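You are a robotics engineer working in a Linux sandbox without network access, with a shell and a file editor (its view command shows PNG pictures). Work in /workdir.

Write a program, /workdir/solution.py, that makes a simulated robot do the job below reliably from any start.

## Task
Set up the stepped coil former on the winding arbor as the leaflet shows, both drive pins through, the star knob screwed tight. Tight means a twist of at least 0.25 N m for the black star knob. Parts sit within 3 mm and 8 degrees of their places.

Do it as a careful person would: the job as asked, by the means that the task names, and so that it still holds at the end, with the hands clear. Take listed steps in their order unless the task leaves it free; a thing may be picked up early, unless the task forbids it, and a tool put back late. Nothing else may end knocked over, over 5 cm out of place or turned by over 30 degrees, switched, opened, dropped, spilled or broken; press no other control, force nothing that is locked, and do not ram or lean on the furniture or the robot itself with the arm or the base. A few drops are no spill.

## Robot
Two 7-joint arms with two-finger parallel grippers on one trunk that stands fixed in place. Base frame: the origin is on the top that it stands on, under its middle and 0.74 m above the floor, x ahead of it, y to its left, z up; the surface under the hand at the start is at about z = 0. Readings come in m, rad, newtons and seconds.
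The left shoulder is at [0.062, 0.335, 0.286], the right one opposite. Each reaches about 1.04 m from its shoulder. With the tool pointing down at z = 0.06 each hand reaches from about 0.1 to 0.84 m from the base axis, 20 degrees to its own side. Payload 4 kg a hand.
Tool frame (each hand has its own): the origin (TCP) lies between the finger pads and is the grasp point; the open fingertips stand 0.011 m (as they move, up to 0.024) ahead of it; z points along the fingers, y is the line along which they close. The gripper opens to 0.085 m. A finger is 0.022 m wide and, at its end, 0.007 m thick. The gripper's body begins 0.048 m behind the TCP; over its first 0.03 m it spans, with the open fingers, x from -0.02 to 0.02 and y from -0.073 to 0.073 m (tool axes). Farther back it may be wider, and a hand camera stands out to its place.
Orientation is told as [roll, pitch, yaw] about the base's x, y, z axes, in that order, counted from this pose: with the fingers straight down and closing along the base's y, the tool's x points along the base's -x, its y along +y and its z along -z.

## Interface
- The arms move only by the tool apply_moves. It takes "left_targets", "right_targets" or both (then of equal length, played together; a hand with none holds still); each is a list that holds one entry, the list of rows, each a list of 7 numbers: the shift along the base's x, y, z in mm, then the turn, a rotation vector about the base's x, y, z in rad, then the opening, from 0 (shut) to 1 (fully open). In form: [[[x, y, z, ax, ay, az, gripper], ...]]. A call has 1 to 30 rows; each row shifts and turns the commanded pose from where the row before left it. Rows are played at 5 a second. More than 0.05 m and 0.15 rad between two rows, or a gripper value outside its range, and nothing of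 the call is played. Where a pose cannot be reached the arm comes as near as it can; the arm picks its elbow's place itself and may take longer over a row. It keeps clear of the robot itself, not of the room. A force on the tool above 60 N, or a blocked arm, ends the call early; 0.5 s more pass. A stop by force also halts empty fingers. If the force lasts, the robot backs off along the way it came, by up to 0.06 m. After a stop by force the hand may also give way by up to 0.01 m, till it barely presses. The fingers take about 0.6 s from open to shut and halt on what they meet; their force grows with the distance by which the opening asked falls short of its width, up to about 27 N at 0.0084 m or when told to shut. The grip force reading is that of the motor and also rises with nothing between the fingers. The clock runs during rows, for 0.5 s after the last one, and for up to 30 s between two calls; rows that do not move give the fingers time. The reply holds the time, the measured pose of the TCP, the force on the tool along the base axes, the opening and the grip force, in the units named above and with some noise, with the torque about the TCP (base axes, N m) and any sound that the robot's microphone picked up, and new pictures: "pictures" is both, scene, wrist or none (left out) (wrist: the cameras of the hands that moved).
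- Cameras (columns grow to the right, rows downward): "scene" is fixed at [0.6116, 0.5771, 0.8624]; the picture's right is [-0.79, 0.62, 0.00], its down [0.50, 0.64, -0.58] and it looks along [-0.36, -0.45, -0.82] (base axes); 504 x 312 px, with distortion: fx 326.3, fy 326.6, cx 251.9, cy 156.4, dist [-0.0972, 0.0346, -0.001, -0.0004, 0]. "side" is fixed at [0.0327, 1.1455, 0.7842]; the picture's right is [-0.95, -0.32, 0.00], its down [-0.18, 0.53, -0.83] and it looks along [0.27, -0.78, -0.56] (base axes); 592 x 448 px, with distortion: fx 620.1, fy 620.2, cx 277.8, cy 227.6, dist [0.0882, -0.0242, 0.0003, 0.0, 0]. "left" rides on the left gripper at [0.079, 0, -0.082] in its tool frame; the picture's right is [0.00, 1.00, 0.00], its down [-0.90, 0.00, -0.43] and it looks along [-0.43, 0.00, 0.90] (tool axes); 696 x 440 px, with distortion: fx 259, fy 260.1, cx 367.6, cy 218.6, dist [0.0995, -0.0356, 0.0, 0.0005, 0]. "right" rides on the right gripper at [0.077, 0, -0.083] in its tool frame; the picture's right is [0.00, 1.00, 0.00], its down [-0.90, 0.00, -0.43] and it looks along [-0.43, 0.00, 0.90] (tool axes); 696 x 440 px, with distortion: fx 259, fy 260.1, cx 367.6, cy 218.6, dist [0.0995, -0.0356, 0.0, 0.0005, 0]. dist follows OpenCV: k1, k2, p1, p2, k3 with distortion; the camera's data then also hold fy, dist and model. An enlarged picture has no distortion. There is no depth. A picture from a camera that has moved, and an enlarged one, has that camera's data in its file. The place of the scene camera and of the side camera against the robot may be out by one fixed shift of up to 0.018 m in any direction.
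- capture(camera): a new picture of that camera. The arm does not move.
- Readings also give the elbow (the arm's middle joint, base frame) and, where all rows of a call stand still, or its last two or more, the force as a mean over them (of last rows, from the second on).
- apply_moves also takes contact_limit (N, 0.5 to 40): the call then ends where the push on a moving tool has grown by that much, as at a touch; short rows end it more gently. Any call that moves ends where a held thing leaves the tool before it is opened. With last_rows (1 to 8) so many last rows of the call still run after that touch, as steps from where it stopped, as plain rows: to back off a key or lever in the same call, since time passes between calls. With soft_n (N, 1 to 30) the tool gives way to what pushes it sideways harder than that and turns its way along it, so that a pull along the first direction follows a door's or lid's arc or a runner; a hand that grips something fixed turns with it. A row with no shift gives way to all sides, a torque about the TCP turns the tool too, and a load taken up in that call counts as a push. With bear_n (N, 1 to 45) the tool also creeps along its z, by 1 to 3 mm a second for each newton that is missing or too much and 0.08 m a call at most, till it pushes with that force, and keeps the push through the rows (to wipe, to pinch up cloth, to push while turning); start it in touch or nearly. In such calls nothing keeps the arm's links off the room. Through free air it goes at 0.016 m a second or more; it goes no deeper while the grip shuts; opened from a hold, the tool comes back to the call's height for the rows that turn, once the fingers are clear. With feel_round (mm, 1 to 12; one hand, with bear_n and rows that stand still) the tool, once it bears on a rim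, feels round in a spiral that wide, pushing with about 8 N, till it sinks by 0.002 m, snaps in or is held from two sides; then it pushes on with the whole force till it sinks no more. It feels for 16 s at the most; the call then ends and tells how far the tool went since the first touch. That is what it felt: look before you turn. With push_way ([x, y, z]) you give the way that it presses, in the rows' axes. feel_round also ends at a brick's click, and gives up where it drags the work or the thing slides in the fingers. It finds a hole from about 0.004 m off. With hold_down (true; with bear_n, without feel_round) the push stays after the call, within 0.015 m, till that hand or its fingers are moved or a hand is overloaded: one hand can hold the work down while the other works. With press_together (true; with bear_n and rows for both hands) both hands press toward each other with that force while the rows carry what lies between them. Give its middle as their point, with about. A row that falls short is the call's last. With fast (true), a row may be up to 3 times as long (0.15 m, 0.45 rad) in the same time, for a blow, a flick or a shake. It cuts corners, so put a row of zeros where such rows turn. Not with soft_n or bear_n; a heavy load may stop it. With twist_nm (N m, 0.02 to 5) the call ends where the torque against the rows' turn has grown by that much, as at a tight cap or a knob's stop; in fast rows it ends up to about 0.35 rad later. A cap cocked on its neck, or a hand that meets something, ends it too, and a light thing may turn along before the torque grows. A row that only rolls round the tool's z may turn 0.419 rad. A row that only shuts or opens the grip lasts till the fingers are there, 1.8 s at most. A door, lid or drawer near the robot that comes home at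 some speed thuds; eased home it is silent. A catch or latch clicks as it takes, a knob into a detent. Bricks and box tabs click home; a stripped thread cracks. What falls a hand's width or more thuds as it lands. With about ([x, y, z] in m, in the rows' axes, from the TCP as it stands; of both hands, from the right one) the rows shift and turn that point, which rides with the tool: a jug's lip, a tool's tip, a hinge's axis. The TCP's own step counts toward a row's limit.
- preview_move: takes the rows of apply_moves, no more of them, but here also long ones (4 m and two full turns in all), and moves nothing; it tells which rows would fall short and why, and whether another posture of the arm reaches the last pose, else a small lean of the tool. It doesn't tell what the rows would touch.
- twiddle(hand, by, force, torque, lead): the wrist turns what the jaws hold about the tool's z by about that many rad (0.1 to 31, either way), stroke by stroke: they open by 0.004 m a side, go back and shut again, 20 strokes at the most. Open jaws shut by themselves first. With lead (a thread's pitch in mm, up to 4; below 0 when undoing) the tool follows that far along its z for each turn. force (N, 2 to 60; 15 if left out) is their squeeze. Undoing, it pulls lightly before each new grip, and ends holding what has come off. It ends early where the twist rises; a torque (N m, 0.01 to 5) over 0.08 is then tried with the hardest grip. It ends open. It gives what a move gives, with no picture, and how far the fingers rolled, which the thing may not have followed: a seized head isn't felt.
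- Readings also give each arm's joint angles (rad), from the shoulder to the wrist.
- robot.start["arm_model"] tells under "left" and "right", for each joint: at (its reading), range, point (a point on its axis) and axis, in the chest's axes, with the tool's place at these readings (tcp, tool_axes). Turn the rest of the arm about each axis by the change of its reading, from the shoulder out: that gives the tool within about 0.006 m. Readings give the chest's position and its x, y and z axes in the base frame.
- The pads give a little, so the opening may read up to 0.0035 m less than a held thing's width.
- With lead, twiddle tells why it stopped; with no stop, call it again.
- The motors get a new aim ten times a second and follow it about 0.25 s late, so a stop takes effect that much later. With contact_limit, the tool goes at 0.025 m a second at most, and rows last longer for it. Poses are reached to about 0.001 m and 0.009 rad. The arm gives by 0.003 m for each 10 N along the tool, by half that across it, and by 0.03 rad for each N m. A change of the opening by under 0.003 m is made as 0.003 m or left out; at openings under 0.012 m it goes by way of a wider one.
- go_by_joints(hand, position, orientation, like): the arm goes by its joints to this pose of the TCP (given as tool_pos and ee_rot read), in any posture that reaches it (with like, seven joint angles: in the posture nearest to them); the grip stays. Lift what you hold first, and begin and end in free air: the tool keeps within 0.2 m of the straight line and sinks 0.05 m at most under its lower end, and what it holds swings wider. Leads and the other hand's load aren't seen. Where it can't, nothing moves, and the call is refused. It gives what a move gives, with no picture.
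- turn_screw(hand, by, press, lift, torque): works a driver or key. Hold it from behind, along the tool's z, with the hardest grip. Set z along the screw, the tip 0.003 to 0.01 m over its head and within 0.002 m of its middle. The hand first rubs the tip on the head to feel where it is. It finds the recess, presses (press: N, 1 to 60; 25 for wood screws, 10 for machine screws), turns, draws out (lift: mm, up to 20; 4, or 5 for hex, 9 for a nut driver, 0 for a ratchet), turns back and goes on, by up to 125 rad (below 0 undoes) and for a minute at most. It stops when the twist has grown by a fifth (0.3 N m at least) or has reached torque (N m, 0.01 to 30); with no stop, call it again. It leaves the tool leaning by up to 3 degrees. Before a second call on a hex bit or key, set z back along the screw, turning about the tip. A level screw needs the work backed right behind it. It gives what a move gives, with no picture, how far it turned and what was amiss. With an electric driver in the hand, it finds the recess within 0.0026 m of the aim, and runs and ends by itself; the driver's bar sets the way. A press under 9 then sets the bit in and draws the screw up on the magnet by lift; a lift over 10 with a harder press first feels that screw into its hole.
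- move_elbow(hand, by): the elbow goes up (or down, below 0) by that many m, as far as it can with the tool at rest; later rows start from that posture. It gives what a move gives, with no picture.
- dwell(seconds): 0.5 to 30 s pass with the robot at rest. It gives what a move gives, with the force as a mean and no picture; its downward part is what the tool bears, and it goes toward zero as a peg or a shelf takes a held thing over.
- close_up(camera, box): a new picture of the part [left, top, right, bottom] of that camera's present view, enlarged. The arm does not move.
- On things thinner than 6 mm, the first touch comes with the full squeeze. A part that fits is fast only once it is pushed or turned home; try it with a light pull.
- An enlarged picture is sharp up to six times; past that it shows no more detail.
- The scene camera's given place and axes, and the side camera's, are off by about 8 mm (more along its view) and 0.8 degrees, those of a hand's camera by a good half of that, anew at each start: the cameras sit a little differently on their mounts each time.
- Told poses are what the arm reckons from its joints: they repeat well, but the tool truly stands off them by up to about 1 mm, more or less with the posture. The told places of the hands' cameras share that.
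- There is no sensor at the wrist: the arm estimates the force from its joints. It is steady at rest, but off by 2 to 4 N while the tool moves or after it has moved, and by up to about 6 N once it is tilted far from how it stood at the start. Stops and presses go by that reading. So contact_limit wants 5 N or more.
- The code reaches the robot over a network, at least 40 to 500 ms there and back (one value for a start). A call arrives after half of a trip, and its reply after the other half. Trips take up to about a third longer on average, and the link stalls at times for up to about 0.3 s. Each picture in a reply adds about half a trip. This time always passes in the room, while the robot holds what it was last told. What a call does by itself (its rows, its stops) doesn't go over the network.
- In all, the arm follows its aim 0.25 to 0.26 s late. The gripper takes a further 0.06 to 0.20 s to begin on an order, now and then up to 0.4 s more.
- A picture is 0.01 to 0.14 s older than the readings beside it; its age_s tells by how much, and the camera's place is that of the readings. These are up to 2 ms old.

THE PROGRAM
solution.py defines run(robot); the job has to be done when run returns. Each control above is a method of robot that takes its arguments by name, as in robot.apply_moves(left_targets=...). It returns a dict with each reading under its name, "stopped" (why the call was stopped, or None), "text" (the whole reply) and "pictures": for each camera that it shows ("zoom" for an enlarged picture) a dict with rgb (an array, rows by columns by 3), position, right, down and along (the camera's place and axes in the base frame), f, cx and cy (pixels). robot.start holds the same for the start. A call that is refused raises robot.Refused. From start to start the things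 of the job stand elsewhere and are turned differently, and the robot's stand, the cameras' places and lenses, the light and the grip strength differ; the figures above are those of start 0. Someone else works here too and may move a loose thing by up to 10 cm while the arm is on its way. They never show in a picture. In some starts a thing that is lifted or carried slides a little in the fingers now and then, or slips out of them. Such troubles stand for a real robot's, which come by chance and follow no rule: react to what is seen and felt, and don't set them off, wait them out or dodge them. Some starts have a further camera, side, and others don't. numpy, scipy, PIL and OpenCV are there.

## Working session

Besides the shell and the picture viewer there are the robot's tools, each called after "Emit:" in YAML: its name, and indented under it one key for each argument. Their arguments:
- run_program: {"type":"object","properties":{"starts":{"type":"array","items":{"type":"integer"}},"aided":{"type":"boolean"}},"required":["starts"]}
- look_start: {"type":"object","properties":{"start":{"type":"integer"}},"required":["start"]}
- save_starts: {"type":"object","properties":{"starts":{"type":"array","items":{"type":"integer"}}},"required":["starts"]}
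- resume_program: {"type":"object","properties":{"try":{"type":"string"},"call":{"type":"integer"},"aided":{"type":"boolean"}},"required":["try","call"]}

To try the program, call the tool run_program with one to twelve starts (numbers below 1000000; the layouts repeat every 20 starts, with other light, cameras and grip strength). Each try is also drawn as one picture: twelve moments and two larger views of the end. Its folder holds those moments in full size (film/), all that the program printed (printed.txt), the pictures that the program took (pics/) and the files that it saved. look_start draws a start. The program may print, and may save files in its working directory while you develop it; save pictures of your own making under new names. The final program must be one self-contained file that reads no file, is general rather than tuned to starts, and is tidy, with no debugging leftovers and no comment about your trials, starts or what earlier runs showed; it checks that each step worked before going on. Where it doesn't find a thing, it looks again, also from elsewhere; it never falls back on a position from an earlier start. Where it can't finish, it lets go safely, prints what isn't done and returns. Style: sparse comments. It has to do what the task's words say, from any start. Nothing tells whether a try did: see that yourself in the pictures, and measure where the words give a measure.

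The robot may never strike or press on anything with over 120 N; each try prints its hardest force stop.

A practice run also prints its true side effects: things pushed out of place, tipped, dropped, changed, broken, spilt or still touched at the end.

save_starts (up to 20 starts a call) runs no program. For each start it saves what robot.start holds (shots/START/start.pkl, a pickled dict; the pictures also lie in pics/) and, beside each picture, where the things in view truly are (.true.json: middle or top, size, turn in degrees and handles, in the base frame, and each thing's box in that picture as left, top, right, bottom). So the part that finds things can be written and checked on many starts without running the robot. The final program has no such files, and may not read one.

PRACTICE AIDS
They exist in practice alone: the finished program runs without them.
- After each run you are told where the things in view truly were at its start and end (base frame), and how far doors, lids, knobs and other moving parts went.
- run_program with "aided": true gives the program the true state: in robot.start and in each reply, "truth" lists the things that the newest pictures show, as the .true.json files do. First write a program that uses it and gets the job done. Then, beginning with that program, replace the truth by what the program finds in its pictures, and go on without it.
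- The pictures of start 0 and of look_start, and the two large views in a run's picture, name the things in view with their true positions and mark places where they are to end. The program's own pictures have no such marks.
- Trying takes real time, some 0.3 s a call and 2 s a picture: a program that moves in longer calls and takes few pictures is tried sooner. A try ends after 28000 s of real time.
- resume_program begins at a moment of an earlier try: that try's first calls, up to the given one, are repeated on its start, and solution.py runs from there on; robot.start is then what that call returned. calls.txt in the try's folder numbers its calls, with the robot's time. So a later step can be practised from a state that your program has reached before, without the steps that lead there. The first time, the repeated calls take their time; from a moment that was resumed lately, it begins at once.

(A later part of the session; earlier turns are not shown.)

```bash
cd /workdir && cat src/e_plan.py src/f_work.py
```

```text
# ---------------------------------------------------------------- choosing a grip

# How far the fingertips reach past the middle of what they grip, best first.
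BITES = {'plate': (0.005, 0.0015, 0.0008), 'block': (0.005, 0.0002), 'collar': (0.005,), 'knob': (0.0095, 0.005),
         'pin': (0.0048,)}
TILTS = (0, 0.12, 0.24, 0.33, 0.42, 0.52, 0.62, 0.7, -0.2, -0.33, -0.45, -0.58, -0.7)
PARK = {'right': flat(0.36, -0.36, 0.48, -PI / 2) @ DOWN, 'left': flat(0.28, 0.58, 0.45, PI / 2) @ DOWN}
CARRY, FINGER, LYING_PIN = 0.21, 0.022, 1.51


def pinch(tilt, bite, width):
    """The tool's pose at which the pads, tilted about y, reach bite under the origin and are centred on it."""
    slope, depth, side = max(np.tan(abs(tilt)), 1e-6), max(bite, 0.002), 1 if tilt > 0 else -1
    across = min(depth / slope, FINGER / np.cos(tilt) - depth * slope) - depth * slope
    return shift(side * across / 2, 0, -bite) @ turn('y', tilt) @ shift(-side * FINGER / 2) @ DOWN @ shift(z=-tip_reach(width))


def slant(tool):
    """The tool's lean from straight down; it counts double where the camera is underneath."""
    return lean_of(tool @ DOWN) * (2 if tool[2, 0] < -0.05 else 1)


def aloft(pose, kind=None):
    return at_height(pose, CARRY + 0.07 * (kind is PIN))


class Grip:
    """A way to hold a thing. In the thing's frame, once that is turned by spin, tool is the tool's pose
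    and out the way in which the hand comes and goes. mounts: it may also serve on the arbor."""

    def __init__(self, arm, kind, spin, hold, tilt, bite, width, gaps, mounts):
        self.arm, self.kind, self.spin, self.width, self.gaps = arm, kind, spin, width, gaps
        self.tool, self.out, self.opening = hold @ pinch(tilt, bite, width), hold[:3, 2], None
        self.mounts = mounts and lean_of(self.tool @ DOWN) < {PIN: 1.1, KNOB: 0.03}.get(kind, 0.72)

    def on(self, pose, back=0.0):
        return pose @ turn('z', self.spin) @ shift(*back * self.out) @ self.tool

    def load(self):
        """Points on the held thing, in the tool's frame."""
        return apply(inv(self.tool), self.kind.skin)

    def resting(self, lean):
        """The pose in which to let go on the bench: as near to the thing's rest as this lean of the tool allows."""
        rests = [turn('y', LYING_PIN), turn('y', -LYING_PIN)] if self.kind is PIN else [np.eye(4)]
        pose = min(rests, key=lambda rest: slant(rest @ self.tool))
        tool = pose @ self.tool
        axis = np.cross(tool[:3, 2] - 0.05 * tool[:3, 0], (0, 0, -1)) + 1e-9
        pose = nudge(np.r_[0, 0, 0, axis / np.linalg.norm(axis) * max(0, lean_of(tool @ DOWN) - lean)]) @ pose
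        pose = shift(*-apply(pose, (0, 0, self.kind.height / 2))) @ pose
        foot = apply(pose, self.kind.skin)[:, 2].min()
        hand = apply(pose @ self.tool, np.vstack([gripper_points(self.width + gap) for gap in (0, 0.012)]))[:, 2].min()
        return shift(z=max(0.0005 - foot, 0.0015 - hand)) @ pose if foot - hand < 0.005 else None


def holds(kind, up):
    """Where the pads may close on a thing, given the vertical in its frame. Each is a cost and a Grip's last
    arguments; y of the hold is the closing line."""
    def level(hold):
        x, _, z = up @ hold[:3, :3]
        return hold @ turn('y', np.arctan2(x, z))

    gaps, offsets = (0.02, 0.012, 0.007), [0]
    if kind in STACK:
        end = kind.length / 2 - kind.solids[0].corner + 0.004
        offsets += [0.007, -0.007, 0.015, -0.015, end, -end]
    for x, tilt in itertools.product(offsets, TILTS):
        middle, cost = shift(x, 0, kind.middle[2]), 15 * abs(x) + 600 * x * x
        if abs(up[1]) < 0.6:
            for rank, bite in enumerate(BITES[kind.family]):
                yield cost + 0.2 * rank, (level(middle), tilt, bite, kind.width, gaps, abs(x) < 0.016)
        if kind in STACK and abs(up[2]) < 0.7:
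            for roll in (PI / 2, -PI / 2):
                yield cost, (level(middle @ turn('x', roll)), tilt, 0.013 - kind.width / 2, kind.height, gaps, False)
    # One fingertip's corner in the square hole, the other finger on a long side.
    for side, tilt in itertools.product((1, -1), TILTS):
        bite = min((HOLE - 0.002) * abs(np.sin(2 * tilt)) / 2, kind.height - 0.0012)
        if kind in STACK and bite > 0.003 and up[2] > 0.6:
            hold = shift(0, side * (kind.width + HOLE) / 4, kind.height)
            yield 2 - 300 * bite, (hold, tilt, bite, (kind.width - HOLE) / 2, (0.0055,), False)


class Planner:
    def __init__(self, arms, bench):
        self.arms, self.bench, self.shunned = arms, bench, []

    def strain(self, arm, pose, kind):
        """How awkward it is to come down to a pose; inf where the arm cannot."""
        low, high = arm.posture(pose), arm.posture(aloft(pose, kind))
        if low is None or high is None or max(abs(high[5]), abs(low[5])) > 1.95:
            return np.inf
        spin = max(abs(high[6]), abs(high[6] + 0.4 * wrap(low[6] - high[6], PI)))
        if spin > 2.8:
            return np.inf
        across = max(0, arm.side * pose[1, 3])
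        return 0.05 * spin + max(0, spin - 2.3) + 2 * max(0, low[3] - 2.42) + max(0, 1.0 - low[3]) + across

    def crowding(self, arm, pose, openings, solids):
        """How tight it is round the hand and arm at a pose; inf where they would touch something."""
        points, posture = apply(pose, np.vstack([gripper_points(o) for o in openings])), arm.posture(pose)
        if posture is None or points[:, 2].min() < 0.0005 or clearance(points[::9], solids, 0.002) < 0.0015:
            return np.inf
        idle = PARK['left' if arm.name == 'right' else 'right']
        joints = arm.forward(posture)[1]
        links = np.linspace(joints[:-1], joints[1:], 4).reshape(-1, 3)
        room = min(clearance(points, solids, 0.01),
                   clearance(points, self.bench.tall() + [rod(*idle[:2, 3], idle[2, 3] - 0.03, 1, 0.11)], 0.02) - 0.008,
                   clearance(links, self.bench.walls + [self.bench.leaflet], 0.08) - 0.06)
        return np.inf if room < 0.0015 else 90 * max(0, 0.009 - room)

    def placing(self, grip, ways, solids):
        """The best of several (cost, pose) ways to put a held thing somewhere, with the arm's cost added."""
        best = np.inf, None
        for cost, way in ways:
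            cost += self.strain(grip.arm, way @ grip.tool, grip.kind)
            if cost < best[0]:
                cost += self.crowding(grip.arm, shift(z=0.005) @ way @ grip.tool, [grip.width + 0.012], solids)
                best = cheapest([best, (cost, way)])[0]
        return best

    def mounting(self, grip, goal, thing=None):
        """The cost of bringing a held thing to its seat, and the best way round for it there."""
        bench, ways = self.bench, []
        thread = rod(0, 0, 0.06, TIP, 0.005).moved(bench.arbor)
        for yaw in np.arange(0, 6.2, PI / 6 if grip.kind is PIN else PI):
            way = goal @ turn('z', yaw)
            shut, opened = (apply(way @ grip.tool, gripper_points(grip.width + gap)) for gap in (0, 0.012))
            if min(clearance(shut, [thread]), clearance(opened + (0, 0, 0.016), bench.on_arbor())) > 0.002:
                ways.append((0.3 * (abs(np.sin(yaw)) > 0.1), way))
        return self.placing(grip, ways, [s for s in bench.solids(thing) if apart(s.pose, bench.arbor) > 0.03])

    def grips(self, thing):
        kind, up = thing.kind, thing.pose[2, :3]
        spins = np.arange(0, 6.2, kind.period or PI / 6)
        if kind not in STACK and 0.1 < lean_of(thing.pose) < PI - 0.1:
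            spins = np.arctan2(up[1], up[0]) + np.array([0, PI])
        for spin in spins:
            for arm, (cost, hold) in itertools.product(self.arms, holds(kind, up @ turn('z', spin)[:3, :3])):
                grip = Grip(arm, kind, spin, *hold)
                pose = grip.on(thing.pose)
                if not any(arm is a and np.abs(pose - other).max() < 0.05 for a, other in self.shunned):
                    yield cost + (slant(pose) + slant(grip.tool)) / 2 + max(0, lean_of(grip.tool @ DOWN) - 0.65), grip

    def choose(self, thing, goal=None, near=None):
        """The best grip on a thing; with a goal, one that also serves there. near: an arm that is at hand."""
        options = []
        for cost, grip in self.grips(thing):
            if near:
                cost += 0.3 * min(1, angle_between(near.pose, grip.on(thing.pose))) + 0.5 * (grip.arm is not near)
            if goal is None or grip.mounts:
                options.append((cost, grip))
        solids, best, at_goal = self.bench.solids(thing), (np.inf, None), {}
        for cost, grip in cheapest(options):
            if cost >= best[0]:
                break
            pose, key = grip.on(thing.pose), (grip.arm.name, *grip.tool.round(4).ravel())
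            cost += self.strain(grip.arm, pose, grip.kind)
            if goal is not None and cost < best[0]:
                if key not in at_goal:
                    at_goal[key] = self.mounting(grip, goal, thing)[0]
                cost += at_goal[key]
            for gap in grip.gaps:
                total = cost + 30 * (0.02 - gap)
                if total < best[0]:
                    total += self.crowding(grip.arm, pose, [grip.width, grip.width + gap], solids)
                    if total < best[0]:
                        best, grip.opening = (total, grip), grip.width + gap
        return best[1]

    def free_spot(self, grip, goal):
        """A clear place and pose in which the arm can set down what it holds, so that it is easy to take again."""
        solids, spots = self.bench.solids(), []
        shoulder = SHOULDER[:2] * (1, grip.arm.side)
        for x, y in itertools.product(np.arange(0.16, 0.52, 0.03), np.arange(-0.45, 0.46, 0.03)):
            reach = np.linalg.norm((x, y) - shoulder)
            room = clearance(np.array([[x, y, 0.004]]), solids, 0.11)
            if 0.29 < reach < 0.55 and room > grip.kind.span / 2 + 0.012:
                spots.append((0.1 * abs(reach - 0.38) - room, x, y))
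        rests = [rest for rest in map(grip.resting, (1.2, 0.95, 0.75)) if rest is not None]
        for limit, rest, (_, x, y) in itertools.product((0.6, np.inf), rests, cheapest(spots)[:30]):
            ways = [flat(x, y, 0, yaw) @ rest for yaw in np.arange(0, 6.2, PI / 4)]
            cost, way = self.placing(grip, [(0.2 * abs(way[0, 0]), way) for way in ways], solids)
            if cost < limit and (grip.kind is not PIN or limit > 1 or self.choose(Thing(PIN, way), goal)):
                return way
        return None


# ---------------------------------------------------------------- getting about and looking round

# Hand, x, y, yaw. The first three cover the bench; the others are for a second look.
LOOKOUTS = [(0, 0.33, -0.30, -1.57), (1, 0.33, 0.27, 1.57), (0, 0.33, 0.0, -1.57),
            (0, 0.30, -0.36, -0.3), (0, 0.30, -0.12, -2.7), (1, 0.30, 0.10, 0.3), (1, 0.36, 0.42, 2.7)]


class Workplace:
    def __init__(self, robot):
        self.robot, self.arms = robot, [Arm(robot, 'right'), Arm(robot, 'left')]
        self.bench, self.planner, self.searched = None, None, []

    def clear_way(self, arm, stops):
        """Whether hand and load stay clear of everything on the way through these joint angles."""
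        points = np.vstack([gripper_points(arm.opening)[::4]] + ([arm.hold.load()] if arm.hold else []))
        solids = self.bench.solids()
        poses = [arm.forward(q)[0] for a, b in zip(stops, stops[1:]) for q in np.linspace(a, b, 24)]
        room = np.array([clearance(apply(pose, points), solids, 0.025) for pose in poses])
        return room.min() > min(room[0], room[-1]) - 0.004

    def fly(self, arm, target):
        """Goes up, over to the place by the joints, and down."""
        if self.bench is None:
            return arm.swing(target)
        floor = aloft(target, arm.hold and arm.hold.kind)[2, 3]
        for height in floor + np.array([0, 0.05, 0.1]):
            if arm.pose[2, 3] < height - 0.01:
                arm.move(at_height(arm.pose, height))
            end = arm.posture(at_height(target, max(height, target[2, 3])))
            if end is None:
                break
            middle = arm.posture(flat(0.33, -0.15 * arm.side, height + 0.05) @ DOWN)[:6]
            for route in ([end], [np.r_[middle, arm.joints[6]], np.r_[middle, end[6]], end]):
                if self.clear_way(arm, [arm.joints] + route):
                    for joints in route[:-1]:
                        arm.swing(arm.forward(joints)[0])
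                    arm.swing(at_height(target, max(height, target[2, 3])))
                    return arm.move(target) if target[2, 3] < height else None
        raise Trouble(f'there is no clear way for the {arm.name} arm')

    def park(self, arm):
        if np.linalg.norm((arm.pose - PARK[arm.name])[:3, 3]) > 0.02:
            self.fly(arm, PARK[arm.name])

    def travel(self, arm, target):
        self.park(self.arms[arm is self.arms[0]])
        self.fly(arm, target)

    def look_out(self, hand, x, y, yaw):
        arm = self.arms[hand]
        (self.travel if self.bench or abs(y) < 0.2 else self.fly)(arm, flat(x, y, 0.33, yaw) @ DOWN)
        view = arm.look()
        if arm.grey is None:
            view.grey = arm.grey = view.bench_grey()
        return view

    def survey(self):
        """Finds the leaflet's stand and the arbor, sets the cameras right on the arbor, and lists the parts."""
        left, views = self.arms[1], []
        left.move(flat(0.33, max(0.3, left.pose[1, 3]), 0.33) @ DOWN)
        for lookout in LOOKOUTS:
            views.append(self.look_out(*lookout))
            leaflet = find_leaflet(views) if len(views) > 2 else None
            if leaflet is not None:
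                screens = Bench(np.eye(4), leaflet).tall()[:1] + ROBOT
                arbors = distinct(thing for view in views for thing in
                                  find(view, ARBOR, (0.35, 0), (0.2, 0.3), screens, (-0.008, 0, 0.008)))
                if arbors:
                    break
        else:
            raise Trouble('the arbor and the leaflet were not found')
        self.bench = Bench(at_height(arbors[0].pose, 0), leaflet)
        self.planner = Planner(self.arms, self.bench)
        first, second = (self.calibrate(arm) for arm in self.arms)
        self.bench.arbor = second @ turn('z', wrap(yaw_of(first) - yaw_of(second), PI) / 2)
        for view, (hand, *_) in zip(views, LOOKOUTS):
            view.camera = view.told @ self.arms[hand].fix
        self.bench.notice(views, *WHOLE_BENCH)

    def calibrate(self, arm):
        """Finds how the camera sits on the hand, from views of the arbor from three sides."""
        for height in (0.16, 0.19, 0.22):
            views, poses = [], []
            for yaw in (0.3, 1.57, 2.9):
                over = flat(*self.bench.arbor[:2, 3], height, -arm.side * yaw) @ DOWN
                arm.swing(over) if views else self.travel(arm, over)
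                views.append(arm.look(apply(self.bench.arbor, (0, 0, 0.02)), 0.085))
                pose = spot_arbor(views[-1], self.bench.arbor, 0.03)
                poses.append(pose @ turn('z', PI) if poses and angle_between(pose, poses[0]) > PI / 2 else pose)
            fix, arbor, share = solve_mount(views, poses)
            if share > 0.5:
                arm.fix, self.bench.arbor = fix, arbor
                return arbor
        raise Trouble(f'the {arm.name} camera gives no steady view of the arbor')

    def peer(self, place, views=()):
        """Brings a hand to where its camera sees a place well, and from another side than these views did."""
        round_it = place + [(0.015, 0, 0.01), (-0.015, 0, 0.01), (0, 0.015, 0.01), (0, -0.015, 0.01)]
        screens, solids, options = self.bench.screens(), self.bench.solids(), []
        for arm, yaw, x, y in itertools.product(self.arms, np.arange(0, 6, PI / 4), *[(-0.1, -0.05, 0, 0.05, 0.1)] * 2):
            pose = flat(place[0] + x, place[1] + y, CARRY + place[2] / 2, yaw) @ DOWN
            eye = (pose @ arm.mount)[:3, 3]
            if apply(inv(pose), place)[0] > -0.06 and all(np.linalg.norm(eye - view.eye) > 0.12 for view in views):
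                cost = self.planner.strain(arm, pose, None) + 6 * np.hypot(x, y) + 0.3 * (arm.pose[2, 3] > 0.4)
                options.append((cost, arm, pose, eye))
        best = np.inf, None, None
        for cost, arm, pose, eye in cheapest(options):
            if cost < best[0]:
                cost += np.any([s.hides(round_it, eye, 0) for s in screens], 0).mean()
                best = cheapest([best, (cost + self.planner.crowding(arm, pose, [OPEN], solids), arm, pose)])[0]
        _, arm, pose = best
        if arm:
            self.travel(arm, pose)
            arm.grip(OPEN)
        return arm

    def examine(self, kind, place):
        """Looks at a place from two sides for a thing that may lie any way there, and tells whether it is found."""
        views = []
        if all(np.linalg.norm(place - other) > 0.02 for other in self.searched):
            self.searched.append(place)
            while len(views) < 2 and (arm := self.peer(place, views)):
                views.append(arm.look(place, kind.span * (1 if kind is PIN else 0.5) + 0.035))
        thing = len(views) == 2 and identify(views, kind, place, self.bench.levels(place), self.bench.solids())
        if thing:
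            self.bench.update(self.bench.things + [thing])
        return bool(thing)

    def locate(self, kind, place):
        """Finds a thing again that fell near a place or did not lie there as expected."""
        bench, self.searched = self.bench, []
        place = np.r_[place[:2], max(bench.levels(place)) + 0.005]
        arm = self.peer(place)
        if arm:
            view = arm.look()
            bench.notice([view], place, (0.2, 0.2))
            bench.things = [t for t in bench.things if t.kind is not kind or np.linalg.norm((t.place - place)[:2]) > 0.025]
            if len(bench.known(kind)) < bench.left_over(kind):
                places = [p for p in bench.suspects(view, kind, place)[:3] if np.linalg.norm(p - place) < 0.25]
                places.insert(0 if place[2] > 0.03 else len(places), place)
                any(self.examine(kind, p) for p in places)

    def seek(self, kind):
        """The known things of a kind; where there is none, it looks round till it finds one."""
        bench = self.bench
        for lookout in LOOKOUTS:
            if not bench.known(kind):
                view = self.look_out(*lookout)
                bench.notice([view], *WHOLE_BENCH)
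                if not bench.known(kind):
                    any(self.examine(kind, place) for place in bench.suspects(view, kind, view.eye)[:3])
        if not bench.known(kind):
            self.searched = []
            raise Trouble(f'no {kind.name} is to be seen', bench.arbor[:3, 3])
        return bench.known(kind)


def spot_arbor(view, near, half):
    """The bare arbor's pose in a view whose camera may be a little out of place."""
    found = [hit for z in np.arange(-0.012, 0.013, 0.006) for hit in
             view.search(ARBOR, flat(*near[:2, 3], FLANGE + z), (half, half), MM, [0.0], floor=0)]
    slack = (5 * MM, 5 * MM, 5 * MM, 0.005, 0.005)
    pose = fit([view], ARBOR, max(found, key=lambda hit: hit[0])[1], slack + (0,), reach=2.5 * MM)[0]
    turned = np.array([pose @ turn('z', yaw) for yaw in np.arange(0, PI, 0.04)])
    return fit([view], ARBOR, view.best_of(ARBOR.edges[len(ARBOR.outline):], turned), slack + (0.05,))[0]
```

```bash
cd /workdir && cat src/g_job.py; cat dbg.py res.py m.py dv.py t7.py
```

```text
# ---------------------------------------------------------------- the job

COLLAR_SEAT, KNOB_SEAT, PIN_SEAT, THREAD_START, PITCH = STACK_TOP, 0.100, 0.014, 0.1095, 1.5
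HEIGHTS = FLANGE + np.cumsum([0] + [kind.height for kind in STACK])
STEPS = ([(kind, shift(z=z)) for kind, z in zip(STACK, HEIGHTS)]
         + [(PIN, shift(x, 0, PIN_SEAT)) for x in (PIN_OFFSET, -PIN_OFFSET)]
         + [(COLLAR, shift(z=COLLAR_SEAT)), (KNOB, shift(z=KNOB_SEAT))])
ATTEMPTS = 16


def fit_in_hand(view, kind, tool):
    """The pose of a held thing, which may have slid and swung between the pads, and the share of its edges met."""
    slack = (3 * MM, 1.5 * MM if kind is PIN else 0.5 * MM, 3 * MM, 0.015, 0.05, 0.3 if kind is KNOB else 0.01)
    first = fit([view], kind, view.tool @ inv(tool), slack, reach=2.5 * MM)
    if first[1] > 0.85:
        return first
    pivot = view.tool @ shift(z=0.015)
    slides = [pivot @ shift(x, 0, z) @ turn('y', a) @ inv(pivot) @ first[0] for x, z, a in itertools.product(
        np.arange(-0.012, 0.0121, 0.0015), np.arange(-0.009, 0.0151, 0.0015), np.arange(-0.4, 0.41, 0.025))]
    second = fit([view], kind, view.best_of(view.edges(kind, first[0]), np.array(slides)), slack)
    return second if second[1] > first[1] + 0.03 else first


def in_place(kind, pose, goal):
    turned = kind in STACK and abs(wrap(yaw_of(pose) - yaw_of(goal), PI)) > 0.1
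    return np.linalg.norm(apply(pose - goal, kind.middle)) < 0.0025 and lean_of(pose) < 0.07 and not turned


class Job(Workplace):
    def plan(self, kind, goal, near):
        things = sorted(self.seek(kind), key=lambda thing: (not thing.examined, apart(thing.pose, near.pose if near else goal)))
        for thing, aim in itertools.product(things, (goal, None)):
            grip = self.planner.choose(thing, aim, near)
            if grip:
                grip.mounts = aim is not None
                return thing, grip
        self.planner.shunned.clear()
        raise Trouble(f'the hands cannot get at the {kind.name}', things[0].place)

    def approach(self, kind, goal):
        """Brings a hand over a thing of this kind, with a grip that suits what the hand's camera shows."""
        near = None
        for _ in range(6):
            thing, grip = self.plan(kind, goal, near)
            arm, pose = grip.arm, grip.on(thing.pose)
            if arm is near and apart(arm.pose, pose) < 0.02 and angle_between(arm.pose, pose) < 0.3:
                arm.move(aloft(pose))
                if arm.reaches(pose):
                    return thing, grip
                self.planner.shunned.append((arm, pose))
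            else:
                arm.opening, near = OPEN, arm
                self.travel(arm, aloft(pose))
                arm.grip(OPEN)
                self.bench.notice([arm.look()], thing.place, (0.16, 0.16))
        raise Trouble(f'no way was found to take the {kind.name}')

    def confirm(self, arm, thing):
        """Measures a thing once more from just above it."""
        kind, place, solids = thing.kind, thing.place, self.bench.solids(thing)
        if thing.examined:
            view = arm.look(apply(thing.pose, (0, 0, kind.height / 2)), kind.span / 2 + 0.02)
            slack = (MM, MM, MM, 0.01, 0.01, 0.01 if kind.period else 0)
            pose, share = fit([view], kind, thing.pose, slack, solids, 2 * MM, True)
            middle = apply(pose, kind.middle)
            pose = shift(*view.along_ray(middle, place[2]) - middle) @ pose
        else:
            pose, share = measure(arm.look(place, kind.length / 2 + 0.02), kind, thing.pose, solids, 3 * MM)
        if share < (0.35 if thing.examined else 0.62) or angle_between(pose, thing.pose) > 0.12:
            raise Trouble(f'the {kind.name} does not lie as expected', place)
        thing.pose = pose

    def take(self, thing, grip):
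        arm, kind, pose = grip.arm, thing.kind, grip.on(thing.pose)
        top = max(0.022, apply(thing.pose, kind.skin)[:, 2].max())
        back = (top + 0.012 - apply(pose, gripper_points(grip.opening))[:, 2].min()) / (grip.on(thing.pose, 1) - pose)[2, 3]
        arm.opening = grip.opening
        arm.move(grip.on(thing.pose, back))
        self.confirm(arm, thing)
        pose = grip.on(thing.pose)
        arm.settle(grip.on(thing.pose, back), 0.6 * MM)
        arm.creep((pose, 0.004))
        if arm.pose[2, 3] > pose[2, 3] + 0.002:
            self.planner.shunned.append((arm, pose))
            raise Trouble(f'the fingers met something on the way to the {kind.name}', thing.place)
        if arm.stopped:
            arm.move(shift(z=MM) @ arm.pose)
        arm.grip(0)
        if abs(arm.width - grip.width) > 0.004:
            arm.grip(grip.opening)
            self.planner.shunned.append((arm, pose))
            raise Trouble(f'the fingers did not get the {kind.name}', thing.place)
        arm.hold = grip
        self.bench.things.remove(thing)

    def lift(self, arm, thing):
        """Draws what was just gripped clear of whatever it stands in or hangs on."""
        on_arbor = apart(thing.pose, self.bench.arbor) < 0.03
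        rise = TIP + 0.005 - thing.pose[2, 3] if on_arbor else 0.045 if thing.kind is PIN else 0.015
        arm.creep((arm.hold.on(thing.pose, rise), 0.005), limit=12)
        if arm.stopped:
            arm.grip(arm.hold.opening)
            raise Trouble(f'the {thing.kind.name} does not come free', thing.place)

    def check_load(self, arm):
        """Sees how the held thing now sits in the fingers, and tells by how much that has changed."""
        grip, kind = arm.hold, arm.hold.kind
        view = arm.look(apply(arm.pose @ inv(grip.tool), (0, 0, kind.height / 2)), kind.span / 2 + 0.02)
        before = view.tool @ inv(grip.tool)
        pose, share = fit_in_hand(view, kind, grip.tool)
        if share < 0.4:
            raise Trouble(f'the {kind.name} cannot be made out in the fingers')
        if kind is KNOB:
            pose = pose @ turn('z', -yaw_of(inv(before) @ pose))
        grip.tool = inv(pose) @ view.tool
        if kind is KNOB and (apart(grip.tool, np.eye(4)) > 0.0025 or lean_of(grip.tool @ DOWN) > 0.05):
            raise Trouble('the knob is off the axis of the hand')
        return np.linalg.norm((pose - before)[:3, 3]) + 0.05 * angle_between(pose, before)

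    def sight_arbor(self, arm, seat):
        """Measures load and arbor afresh, from a place where the one does not hide the other."""
        bench, grip = self.bench, arm.hold
        for _ in range(3):
            hover = bench.arbor @ at_height(self.best_way(grip, seat), TIP + 0.02) @ grip.tool
            camera = hover @ arm.mount
            ray = camera[:3, :3] @ (0, -0.44, 1)
            aim = camera[:3, 3] + ray * (0.02 - camera[2, 3]) / ray[2]
            self.travel(arm, shift(*(bench.arbor[:2, 3] - aim[:2])) @ hover)
            view = arm.look(apply(bench.arbor, (0, 0, 0.03)), 0.085)
            self.check_load(arm)
            screens = bench.on_arbor() + grip.kind.at(view.tool @ inv(grip.tool))
            pose, share = fit([view], ARBOR, bench.arbor, (3 * MM, 3 * MM, MM, 0, 0, 0), screens, 2.5 * MM)
            if share > 0.45:
                break
            bench.refind_arbor(arm.look())
        else:
            raise Trouble('the arbor cannot be made out')
        bench.arbor = pose
        if grip.kind is PIN:
            plate, share = fit([view], STACK[-1], pose @ shift(z=HEIGHTS[-2]), (MM, MM, 0.5 * MM, 0, 0, 0.03), screens)
            return flat(*plate[:2, 3], pose[2, 3], yaw_of(plate)) if share > 0.45 else pose
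        return pose

    def best_way(self, grip, seat):
        """The seat, turned so that the arm is best placed there."""
        arm, goal = grip.arm, self.bench.arbor @ seat
        if grip.kind is KNOB:
            postures = [(arm.posture(goal @ turn('z', a) @ grip.tool), a) for a in np.arange(0, 2 * PI, 0.1)]
            ways = cheapest([(abs(q[6] - 1.5 * arm.side), goal @ turn('z', a)) for q, a in postures if q is not None])
        else:
            ways = [self.planner.mounting(grip, goal)]
        if not ways or ways[0][1] is None:
            raise Trouble(f'the {grip.kind.name} sits too badly in the fingers')
        return inv(self.bench.arbor) @ ways[0][1]

    def thread_on(self, arm, seat):
        """Lowers the held thing over the arbor's shank, or a pin into its holes, as far as the fingers can follow."""
        grip, kind = arm.hold, arm.hold.kind
        mouth = STACK_TOP if kind is PIN else TIP

        def over(height):
            return shift(z=height - seat[2, 3]) @ goal @ grip.tool

        for _ in range(4):
            goal = self.sight_arbor(arm, seat) @ self.best_way(grip, seat)
            arm.move(over(TIP + 0.012))
            for _ in range(3):
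                arm.move(over(mouth + 0.005))
                if kind is PIN or self.check_load(arm) < MM:
                    break
            end = over(THREAD_START) if kind is KNOB else self.release_pose(grip, goal)
            if not arm.reaches(end):
                raise Trouble(f'the {arm.name} arm cannot reach the seat of the {kind.name}')
            arm.settle(over(mouth + 0.004))
            if kind in STACK:
                self.pass_shoulder(arm, over(SHANK_TOP), end)
            else:
                arm.creep((at_height(end, arm.pose[2, 3] - 0.009), 0.0015), (end, 0.004))
            if arm.pose[2, 3] < end[2, 3] + 0.0025:
                return goal
            arm.move(at_height(arm.pose, over(TIP + 0.012)[2, 3]), 0.01)
        raise Trouble(f'the {kind.name} does not go on')

    def pass_shoulder(self, arm, shoulder, end):
        """Goes down the thread, lines up once more over the square shank, and feels for it if it catches."""
        for height, step in ((0.008, 0.004), (0.004, 0.002), (0.0015, 0.002)):
            arm.creep((shift(z=height) @ shoulder, step))
            if arm.stopped:
                return
        arm.creep((at_height(shoulder, max(end[2, 3], shoulder[2, 3] - 0.004)), 0.001))
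        if arm.stopped and arm.pose[2, 3] > shoulder[2, 3] - 0.002:
            arm.play(arm.still(2), bear_n=7, feel_round=2, push_way=[0, 0, -1])
        if end[2, 3] + 0.001 < arm.pose[2, 3] < shoulder[2, 3] - 0.002:
            arm.creep((end, 0.004))

    def release_pose(self, grip, goal):
        """The tool's lowest pose over a goal at which the fingers are still clear of what lies under it."""
        under = [s for s in self.bench.on_arbor() if s.size[2] < 0.05]
        points = apply(goal @ grip.tool, gripper_points(grip.width))
        lift = next((z for z in np.arange(0.0005, 0.016, 0.0005) if clearance(points + (0, 0, z), under) > MM), 0.016)
        return shift(z=lift) @ goal @ grip.tool

    def let_go(self, arm):
        arm.grip(arm.hold.width + 0.012 if arm.hold else arm.opening)
        arm.move(shift(z=0.02) @ arm.pose, 0.008)
        arm.move(at_height(arm.pose, max(0.17, arm.pose[2, 3])))

    def put_aside(self, arm, goal):
        """Sets the held thing down on the bench, as near to upright as the grip allows, and tells where."""
        grip = arm.hold
        spot = self.planner.free_spot(grip, goal)
        if spot is None:
            raise Trouble(f'there is no room to put the {grip.kind.name} down')
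        self.travel(arm, shift(z=0.03) @ spot @ grip.tool)
        arm.creep((spot @ grip.tool, 0.004))
        arm.grip(grip.width + min(0.012, max(grip.gaps)))
        arm.move(arm.pose @ shift(z=-0.035), 0.005)
        return apply(spot, grip.kind.middle)

    def is_seated(self, arm, kind, goal):
        arm.grip(OPEN)
        view = arm.look(apply(goal, (0, 0, kind.height)), kind.length / 2 + 0.025)
        pose = goal
        if kind is KNOB:
            pose = view.best_of(kind.edges, np.array([goal @ turn('z', a) for a in np.arange(0, kind.period, 0.04)]))
        pose, share = fit([view], kind, pose, (MM, MM, 4 * MM, 0.03, 0.03, 0.05 if kind.period else 0), self.bench.on_arbor())
        return share > 0.5 and in_place(kind, pose, goal)

    def twiddle(self, arm, by, torque):
        arm.hold = None
        arm.read(self.robot.twiddle(hand=arm.name, by=by, force=20, torque=torque, lead=PITCH))
        arm.opening = min(OPEN, float(arm.width))
        return bool(arm.stopped)

    def screw_down(self, arm):
        """Runs the knob down by half turns until it bears, then tightens it."""
        start, middle = arm.pose, self.bench.arbor[:3, 3]
        for _ in range(24):
            seated = self.twiddle(arm, 3.0, 0.15)
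            arm.move(at_height(start, arm.pose[2, 3]))
            if seated:
                break
        else:
            raise Trouble('the knob does not come down', middle)
        if not self.twiddle(arm, 1.2, 0.38):
            raise Trouble('the knob does not get tight', middle)

    def install(self, kind, seat):
        bench = self.bench
        goal = bench.arbor @ seat
        if kind is not KNOB and any(in_place(kind, thing.pose, goal) for thing in bench.known(kind)):
            bench.things = [thing for thing in bench.things if not in_place(thing.kind, thing.pose, goal)]
            return
        thing, grip = self.approach(kind, goal)
        self.take(thing, grip)
        arm = grip.arm
        if not (kind is KNOB and grip.mounts and apart(thing.pose, goal) < 0.003):
            self.lift(arm, thing)
            if not grip.mounts:
                raise Trouble(f'the {kind.name} had to be set down for a better grip', self.put_aside(arm, goal))
            goal = self.thread_on(arm, seat)
        if kind is KNOB:
            self.screw_down(arm)
        self.let_go(arm)
        if not self.is_seated(arm, kind, goal):
            raise Trouble(f'the {kind.name} is not on its seat', goal[:3, 3])

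    def free_hands(self, goal):
        """Takes both hands up and sets down what they hold; tells where, if anything."""
        place = None
        for arm in self.arms:
            if arm.hold:
                place = self.put_aside(arm, goal)
            if arm.pose[2, 3] < CARRY - 0.01:
                arm.move(aloft(arm.pose), 0.012)
        return place

    def do_step(self, kind, seat):
        lost = None
        for _ in range(ATTEMPTS):
            try:
                put = self.free_hands(self.bench.arbor @ seat)
                if put is not None or lost is not None:
                    self.locate(kind, lost if put is None else put)
                return self.install(kind, seat)
            except Trouble as trouble:
                print(f'Trying again: {trouble}.')
                lost = trouble.place
        raise Trouble(f'the {kind.name} could not be put on')

    def build(self):
        self.survey()
        for kind, seat in STEPS[len(self.bench.mounted):]:
            self.planner.shunned, self.searched = [], []
            self.do_step(kind, seat)
            self.bench.mounted.append((kind, seat))


def run(robot):
    job = Job(robot)
    try:
        job.build()
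        print('The coil former is set up and the knob is tight.')
    except Trouble as trouble:
        print(f'Not done: {trouble}.')
    try:
        job.free_hands(None)
        for arm in job.arms:
            job.park(arm)
    except Trouble as trouble:
        print(f'The hands are not withdrawn: {trouble}.')


# ==== debug hooks
import time as _time, pickle as _pickle, sys as _sys
np.set_printoptions(precision=1, suppress=True, linewidth=200)
_LOG = open('log.txt', 'w'); _S = {'n': 0, 'truth': [], 't': 0, 'calls': 0, 'views': {}}
def _log(*a): print(f"[{_S['calls']}|{_S['t']:.0f}]", *a, file=_LOG, flush=True)
_print = print
def print(*a, **k):
    _print(*a, **k)
    if 'file' not in k: _log('PRINT', *a)
def _p(T): return f"{T[:3,3]*1e3} y{np.degrees(yaw_of(T)):.1f} l{np.degrees(lean_of(T)):.1f}"
class _Rob:
    def __init__(s, r): s.r = r; s.start = r.start; s.Refused = r.Refused
    def __getattr__(s, n):
        f = getattr(s.r, n)
        def g(**k):
            _S['calls'] += 1
            try: r = f(**k)
            except s.r.Refused as e: _log('REFUSED', n, e); raise
            _S['t'] = r.get('t', _S['t'])
            if r.get('truth'): _S['truth'] = r['truth']
            snd = [l for l in r['text'].split('\n') if 'sound' in l or 'heard' in l or 'short' in l or 'reach' in l and 'every row' not in l]
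            if r.get('stopped') or snd: _log('  call', n, r.get('stopped'), snd)
            if k.get('feel_round'): _log('  feel', r['text'].split('chest axes')[1][55:].replace('\n', ' | '))
            if n == 'twiddle': _log('  twiddle', r.get('fingers rolled'), r.get('strokes'), np.array(r[k['hand']+'_tool_pos'])*1e3, r[k['hand']+'_joint angles'], r[k['hand']+'_force'])
            return r
        return g
_look = Arm.look
def _l(s, *a):
    v = _look(s, *a); _S['n'] += 1; v.n = _S['n']; v.by = _sys._getframe(1).f_code.co_name
    v.name = f"v{v.n:03d}_{v.by}"
    _pickle.dump(dict(pic={**v.lens, 'rgb': cv2.imencode('.png', v.lens['rgb'])[1]}, fix=s.fix, tool=v.tool, opening=float(s.width), grey=s.grey, hand=s.name, truth=_S['truth'],
                      hold=s.hold and (s.hold.kind.name, s.hold.tool)), open(v.name + '.pkl', 'wb'))
    _log('  look', v.name, s.name)
    return v
Arm.look = _l
_fit = View.fit
def _f(s, kind, pose, slack, others=(), reach=1.6*MM):
    p, q = _fit(s, kind, pose, slack, others, reach)
    who = [_sys._getframe(i).f_code.co_name for i in (1, 2)]
    if 'find' not in who:
        d = inv(pose) @ p; tr = ''
        ts = [t for t in _S['truth'] if kind.name.split()[-1] in t['name'] and kind.name.split()[0] in t['name']]
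        if ts:
            c = apply(p, (0, 0, {'arbor': .0575}.get(kind.family, kind.height/2)))
            t = min(ts, key=lambda t: np.linalg.norm(c - t['centre'])); tr = f"err {(c - t['centre'])*1e3} {wrap(np.degrees(yaw_of(p)) - t['yaw'], 180):.1f}"
        _log('    fit', who[0], kind.name, f'{q:.2f}', 'd', d[:3, 3]*1e3, np.degrees(rotvec(d)), '->', _p(p), tr)
        im = s.rgb.astype(np.uint8)[:, :, ::-1].copy(); E = moved_edges(p, s.edges(kind, p)); E = E[s.shows(E[:, :3], kind.at(p) + list(others))]
        if len(E):
            for u in s.project(E[:, :3]): cv2.circle(im, tuple(np.round(u*16).astype(int).tolist()), 16, (0, 255, 0), -1, cv2.LINE_AA, 4)
        cv2.imwrite(s.name + '.jpg', im)
    return p, q
View.fit = _f
def _wrap(cls, name, show):
    f = getattr(cls, name)
    def g(s, *a, **k):
        t0 = _time.process_time(); r = f(s, *a, **k); _log(name, show(s, a, r), f'cpu {_time.process_time()-t0:.1f}'); return r
    setattr(cls, name, g)
_wrap(Job, 'plan', lambda s, a, r: f"{r[0].kind.name} {_p(r[0].pose)} {r[1].arm.name} spin {r[1].spin:.1f} tilt {r[1].tilt} off {r[1].offset} gap {r[1].opening-r[1].width:.3f} roll {r[1].roll} mounts {r[1].mounts}")
_wrap(Bench, 'notice', lambda s, a, r: ' '.join(f"{t.kind.name[0]}{t.kind.family[:2]}({t.pose[0,3]*1e3:.0f},{t.pose[1,3]*1e3:.0f},{t.pose[2,3]*1e3:.0f}|{t.score:.1f})" for t in s.things))
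_wrap(Workplace, 'calibrate', lambda s, a, r: f"{a[0].name} {_p(r)} fix {a[0].fix[:3,3]*1e3} {rotvec(a[0].fix)*1e3}")
_wrap(Arm, 'creep', lambda s, a, r: f"{s.name} off {(s.pose-a[-1][0])[:3,3]*1e3} F {s.force} {s.stopped}")
_wrap(Job, 'is_seated', lambda s, a, r: f"{a[1].name} {r}")
_run = run
def run(robot): _run(_Rob(robot))
import io as _io, base64 as _b64, zlib as _zl
_KINDS = {k.name: k for k in LOOSE + [ARBOR]}
def _dump(job):
    st = dict(arms=[dict(model=a.model, chest=a.chest, mount=a.mount, fix=a.fix, grey=a.grey, lens={**a.lens, 'rgb': np.zeros(a.lens['rgb'].shape, np.uint8)}) for a in job.arms],
              bench={k: v for k, v in vars(job.bench).items() if k not in ('things', 'mounted')},
              things=[(t.kind.name, t.pose, t.score) for t in job.bench.things], mounted=[(k.name, s) for k, s in job.bench.mounted])
    def enc(v): return ('S', v.pose, v.size, v.corner) if isinstance(v, Solid) else [enc(x) for x in v] if isinstance(v, list) else v
    st['bench'] = {k: enc(v) for k, v in st['bench'].items()}
    open(f"state{_S['calls']:04d}.z", 'wb').write(_zl.compress(_pickle.dumps(st)))
def _restore(robot, blob):
    st = _pickle.loads(_zl.decompress(_b64.b64decode(blob)))
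    def dec(v): return Solid(v[1], *v[2], v[3]) if isinstance(v, tuple) and v[0] == 'S' else [dec(x) for x in v] if isinstance(v, list) else v
    r = robot.r.dwell(seconds=0.5); a0 = st['arms']
    robot.start = {**r, 'arm_model': {'right': a0[0]['model'], 'left': a0[1]['model']}, 'chest position': a0[0]['chest'], 'pictures': {'right': a0[0]['lens'], 'left': a0[1]['lens']}}
    def survey(job):
        for a, d in zip(job.arms, a0): vars(a).update(d)
        job.bench = Bench(st['bench']['arbor'], np.eye(4)); vars(job.bench).update({k: dec(v) for k, v in st['bench'].items()})
        job.bench.things = [Thing(_KINDS[n], p, s) for n, p, s in st['things']]; job.bench.mounted = [(_KINDS[n], s) for n, s in st['mounted']]
        job.planner = Planner(job.arms, job.bench)
    Job.survey = survey
_inst, _rec = Job.install, Job.recover
def _i(s, *a): _dump(s); _log('STEP', a[0].name); return _inst(s, *a)
def _r(s, *a): _dump(s); return _rec(s, *a)
Job.install, Job.recover = _i, _r
def run(robot):
    robot = _Rob(robot)
    if '_RESUME' in globals(): _S['calls'] = _RESUME[0] + 1; _restore(robot, _RESUME[1])
    try: globals().get('_test', _run)(robot)
    except SystemExit: pass
import sys,glob,base64,os
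# usage: res.py run call [extra.py]  : builds solution.py resuming from the last state at or before call
os.system('sh /workdir/build.sh'); run,call=sys.argv[1],int(sys.argv[2])
f=max(f for f in glob.glob(f'/workdir/runs/{run}/state*.z') if int(f[-6:-2])<=call); print(f)
with open('/workdir/solution.py','a') as o:
    o.write(f"\n_RESUME=({call},{base64.b64encode(open(f,'rb').read())!r})\n")
    for x in sys.argv[3:]: o.write(open(x).read() if x.endswith('.py') else x+'\n')
import sys,cv2,glob
from dm import mont
d=sys.argv[1]; fs=[f for n in sys.argv[4:] for f in sorted(glob.glob(f'/workdir/runs/{d}/v{int(n):03d}*.pkl'))]
import pickle,os
ims=[cv2.imread(f[:-3]+'jpg') if os.path.exists(f[:-3]+'jpg') and not os.environ.get('RAW') else cv2.imdecode(pickle.load(open(f,'rb'))['pic']['rgb'],1)[:,:,::-1] for f in fs]
mont(ims,int(sys.argv[2]),int(sys.argv[3]),'/workdir/v/a.png',[f.split('/')[-1][:-4] for f in fs])
from lib import *
import pickle,glob
from dm import mont
np.set_printoptions(precision=2,suppress=True,linewidth=170)
KINDS={k.name:k for k in LOOSE}
def load(run,n):
    f=glob.glob(f'/workdir/runs/{run}*/v{n:03d}*.pkl')[0]; d=pickle.load(open(f,'rb'))
    d['pic']['rgb']=cv2.imdecode(d['pic']['rgb'],1); v=View(d['pic'],d['fix'],d['tool'],d['opening'],d['grey']); v.d=d; v.name=f.split('/')[-1][:-4]
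    return v
def draw(v,E,solids=(),s=1,col=(0,255,0),im=None,gain=1):
    if im is None: im=cv2.resize(np.clip(v.rgb*gain,0,255).astype(np.uint8)[:,:,::-1],None,fx=s,fy=s,interpolation=cv2.INTER_CUBIC)
    if len(E):
      E=E[v.shows(E[:,:3],solids)]
      for u in v.project(E[:,:3]): cv2.circle(im,tuple(np.round(((u+.5)*s-.5)*16).astype(int).tolist()),14,col,-1,cv2.LINE_AA,4)
    return im
def crop(v,p,r,s=1,im=None,gain=1):
    if im is None: im=draw(v,[],s=s,gain=gain)
    u=(v.project(np.array(p))*s).astype(int); r*=s
    return im[max(0,u[1]-r):u[1]+r,max(0,u[0]-r):u[0]+r]
from lib import *
import pickle,types,json,glob,time,sys
np.set_printoptions(precision=3,suppress=True,linewidth=170)
def world(s):
    st=pickle.load(open(f'shots/{s}/start.pkl','rb')); T={}
    for f in glob.glob(f'shots/{s}/**/*.true.json',recursive=True):
        for t in json.load(open(f))['things']: T[t['name'],tuple(t['centre'])]=t
    T=list(T.values()); rob=types.SimpleNamespace(start=st); arms=[Arm(rob,'right'),Arm(rob,'left')]
    tp=lambda t: flat(*t['centre'][:2],max(0,t['foot_top_z'][0]),np.radians(t['yaw']))
    g=lambda n:[t for t in T if n in t['name']]
    t=g('leaflet')[0]; b=Bench(tp(g('arbor')[0]),flat(*t['centre'][:2],0,np.radians(t['yaw']+90))@shift(-.0965))
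    b.things=[Thing(k,tp(t)) for k in LOOSE for t in g(k.name)]
    b.notice([],np.zeros(2),(0,0))
    return arms,b
def desc(g):
    if g is None: return 'NONE'
    T=g.tool; t=lean_of(T@DOWN)*(1 if T[2,0]>=-1e-6 else -1); tip=apply(T,(0,0,tip_reach(g.width)))
    return f'{g.arm.name[0]}{t:.2g}'+(f'@{tip[0]*1e3:.0f}' if abs(tip[0])>.002 else '')+(f'n{(g.opening-g.width)*1e3:.0f}' if g.opening-g.width<.019 else '')+('' if g.width==g.kind.width else 'T' if g.width==g.kind.height else 'H')
if __name__=='__main__':
  for s in range(20):
    arms,b=world(s); P=Planner(arms,b); o=[]; t0=time.time()
    for k,seat in STEPS:
        t=min((t for t in b.things if t.kind is k),key=lambda t:apart(t.pose,b.arbor))
        g=P.choose(t,b.arbor@seat); m=''
        if g is None:
            g=P.choose(t); m='*'
            if g:
                b.things.remove(t); sp=P.free_spot(g,b.arbor@seat); t=Thing(k,at_height(sp,0)); b.things.append(t); m+=str(sp[:2,3])+('ok' if P.choose(t,b.arbor@seat) else 'BAD')
        o.append(desc(g)+m)
        b.things.remove(t); b.mounted.append((k,seat))
    print(s,' '.join(o),round(time.time()-t0,1))
```

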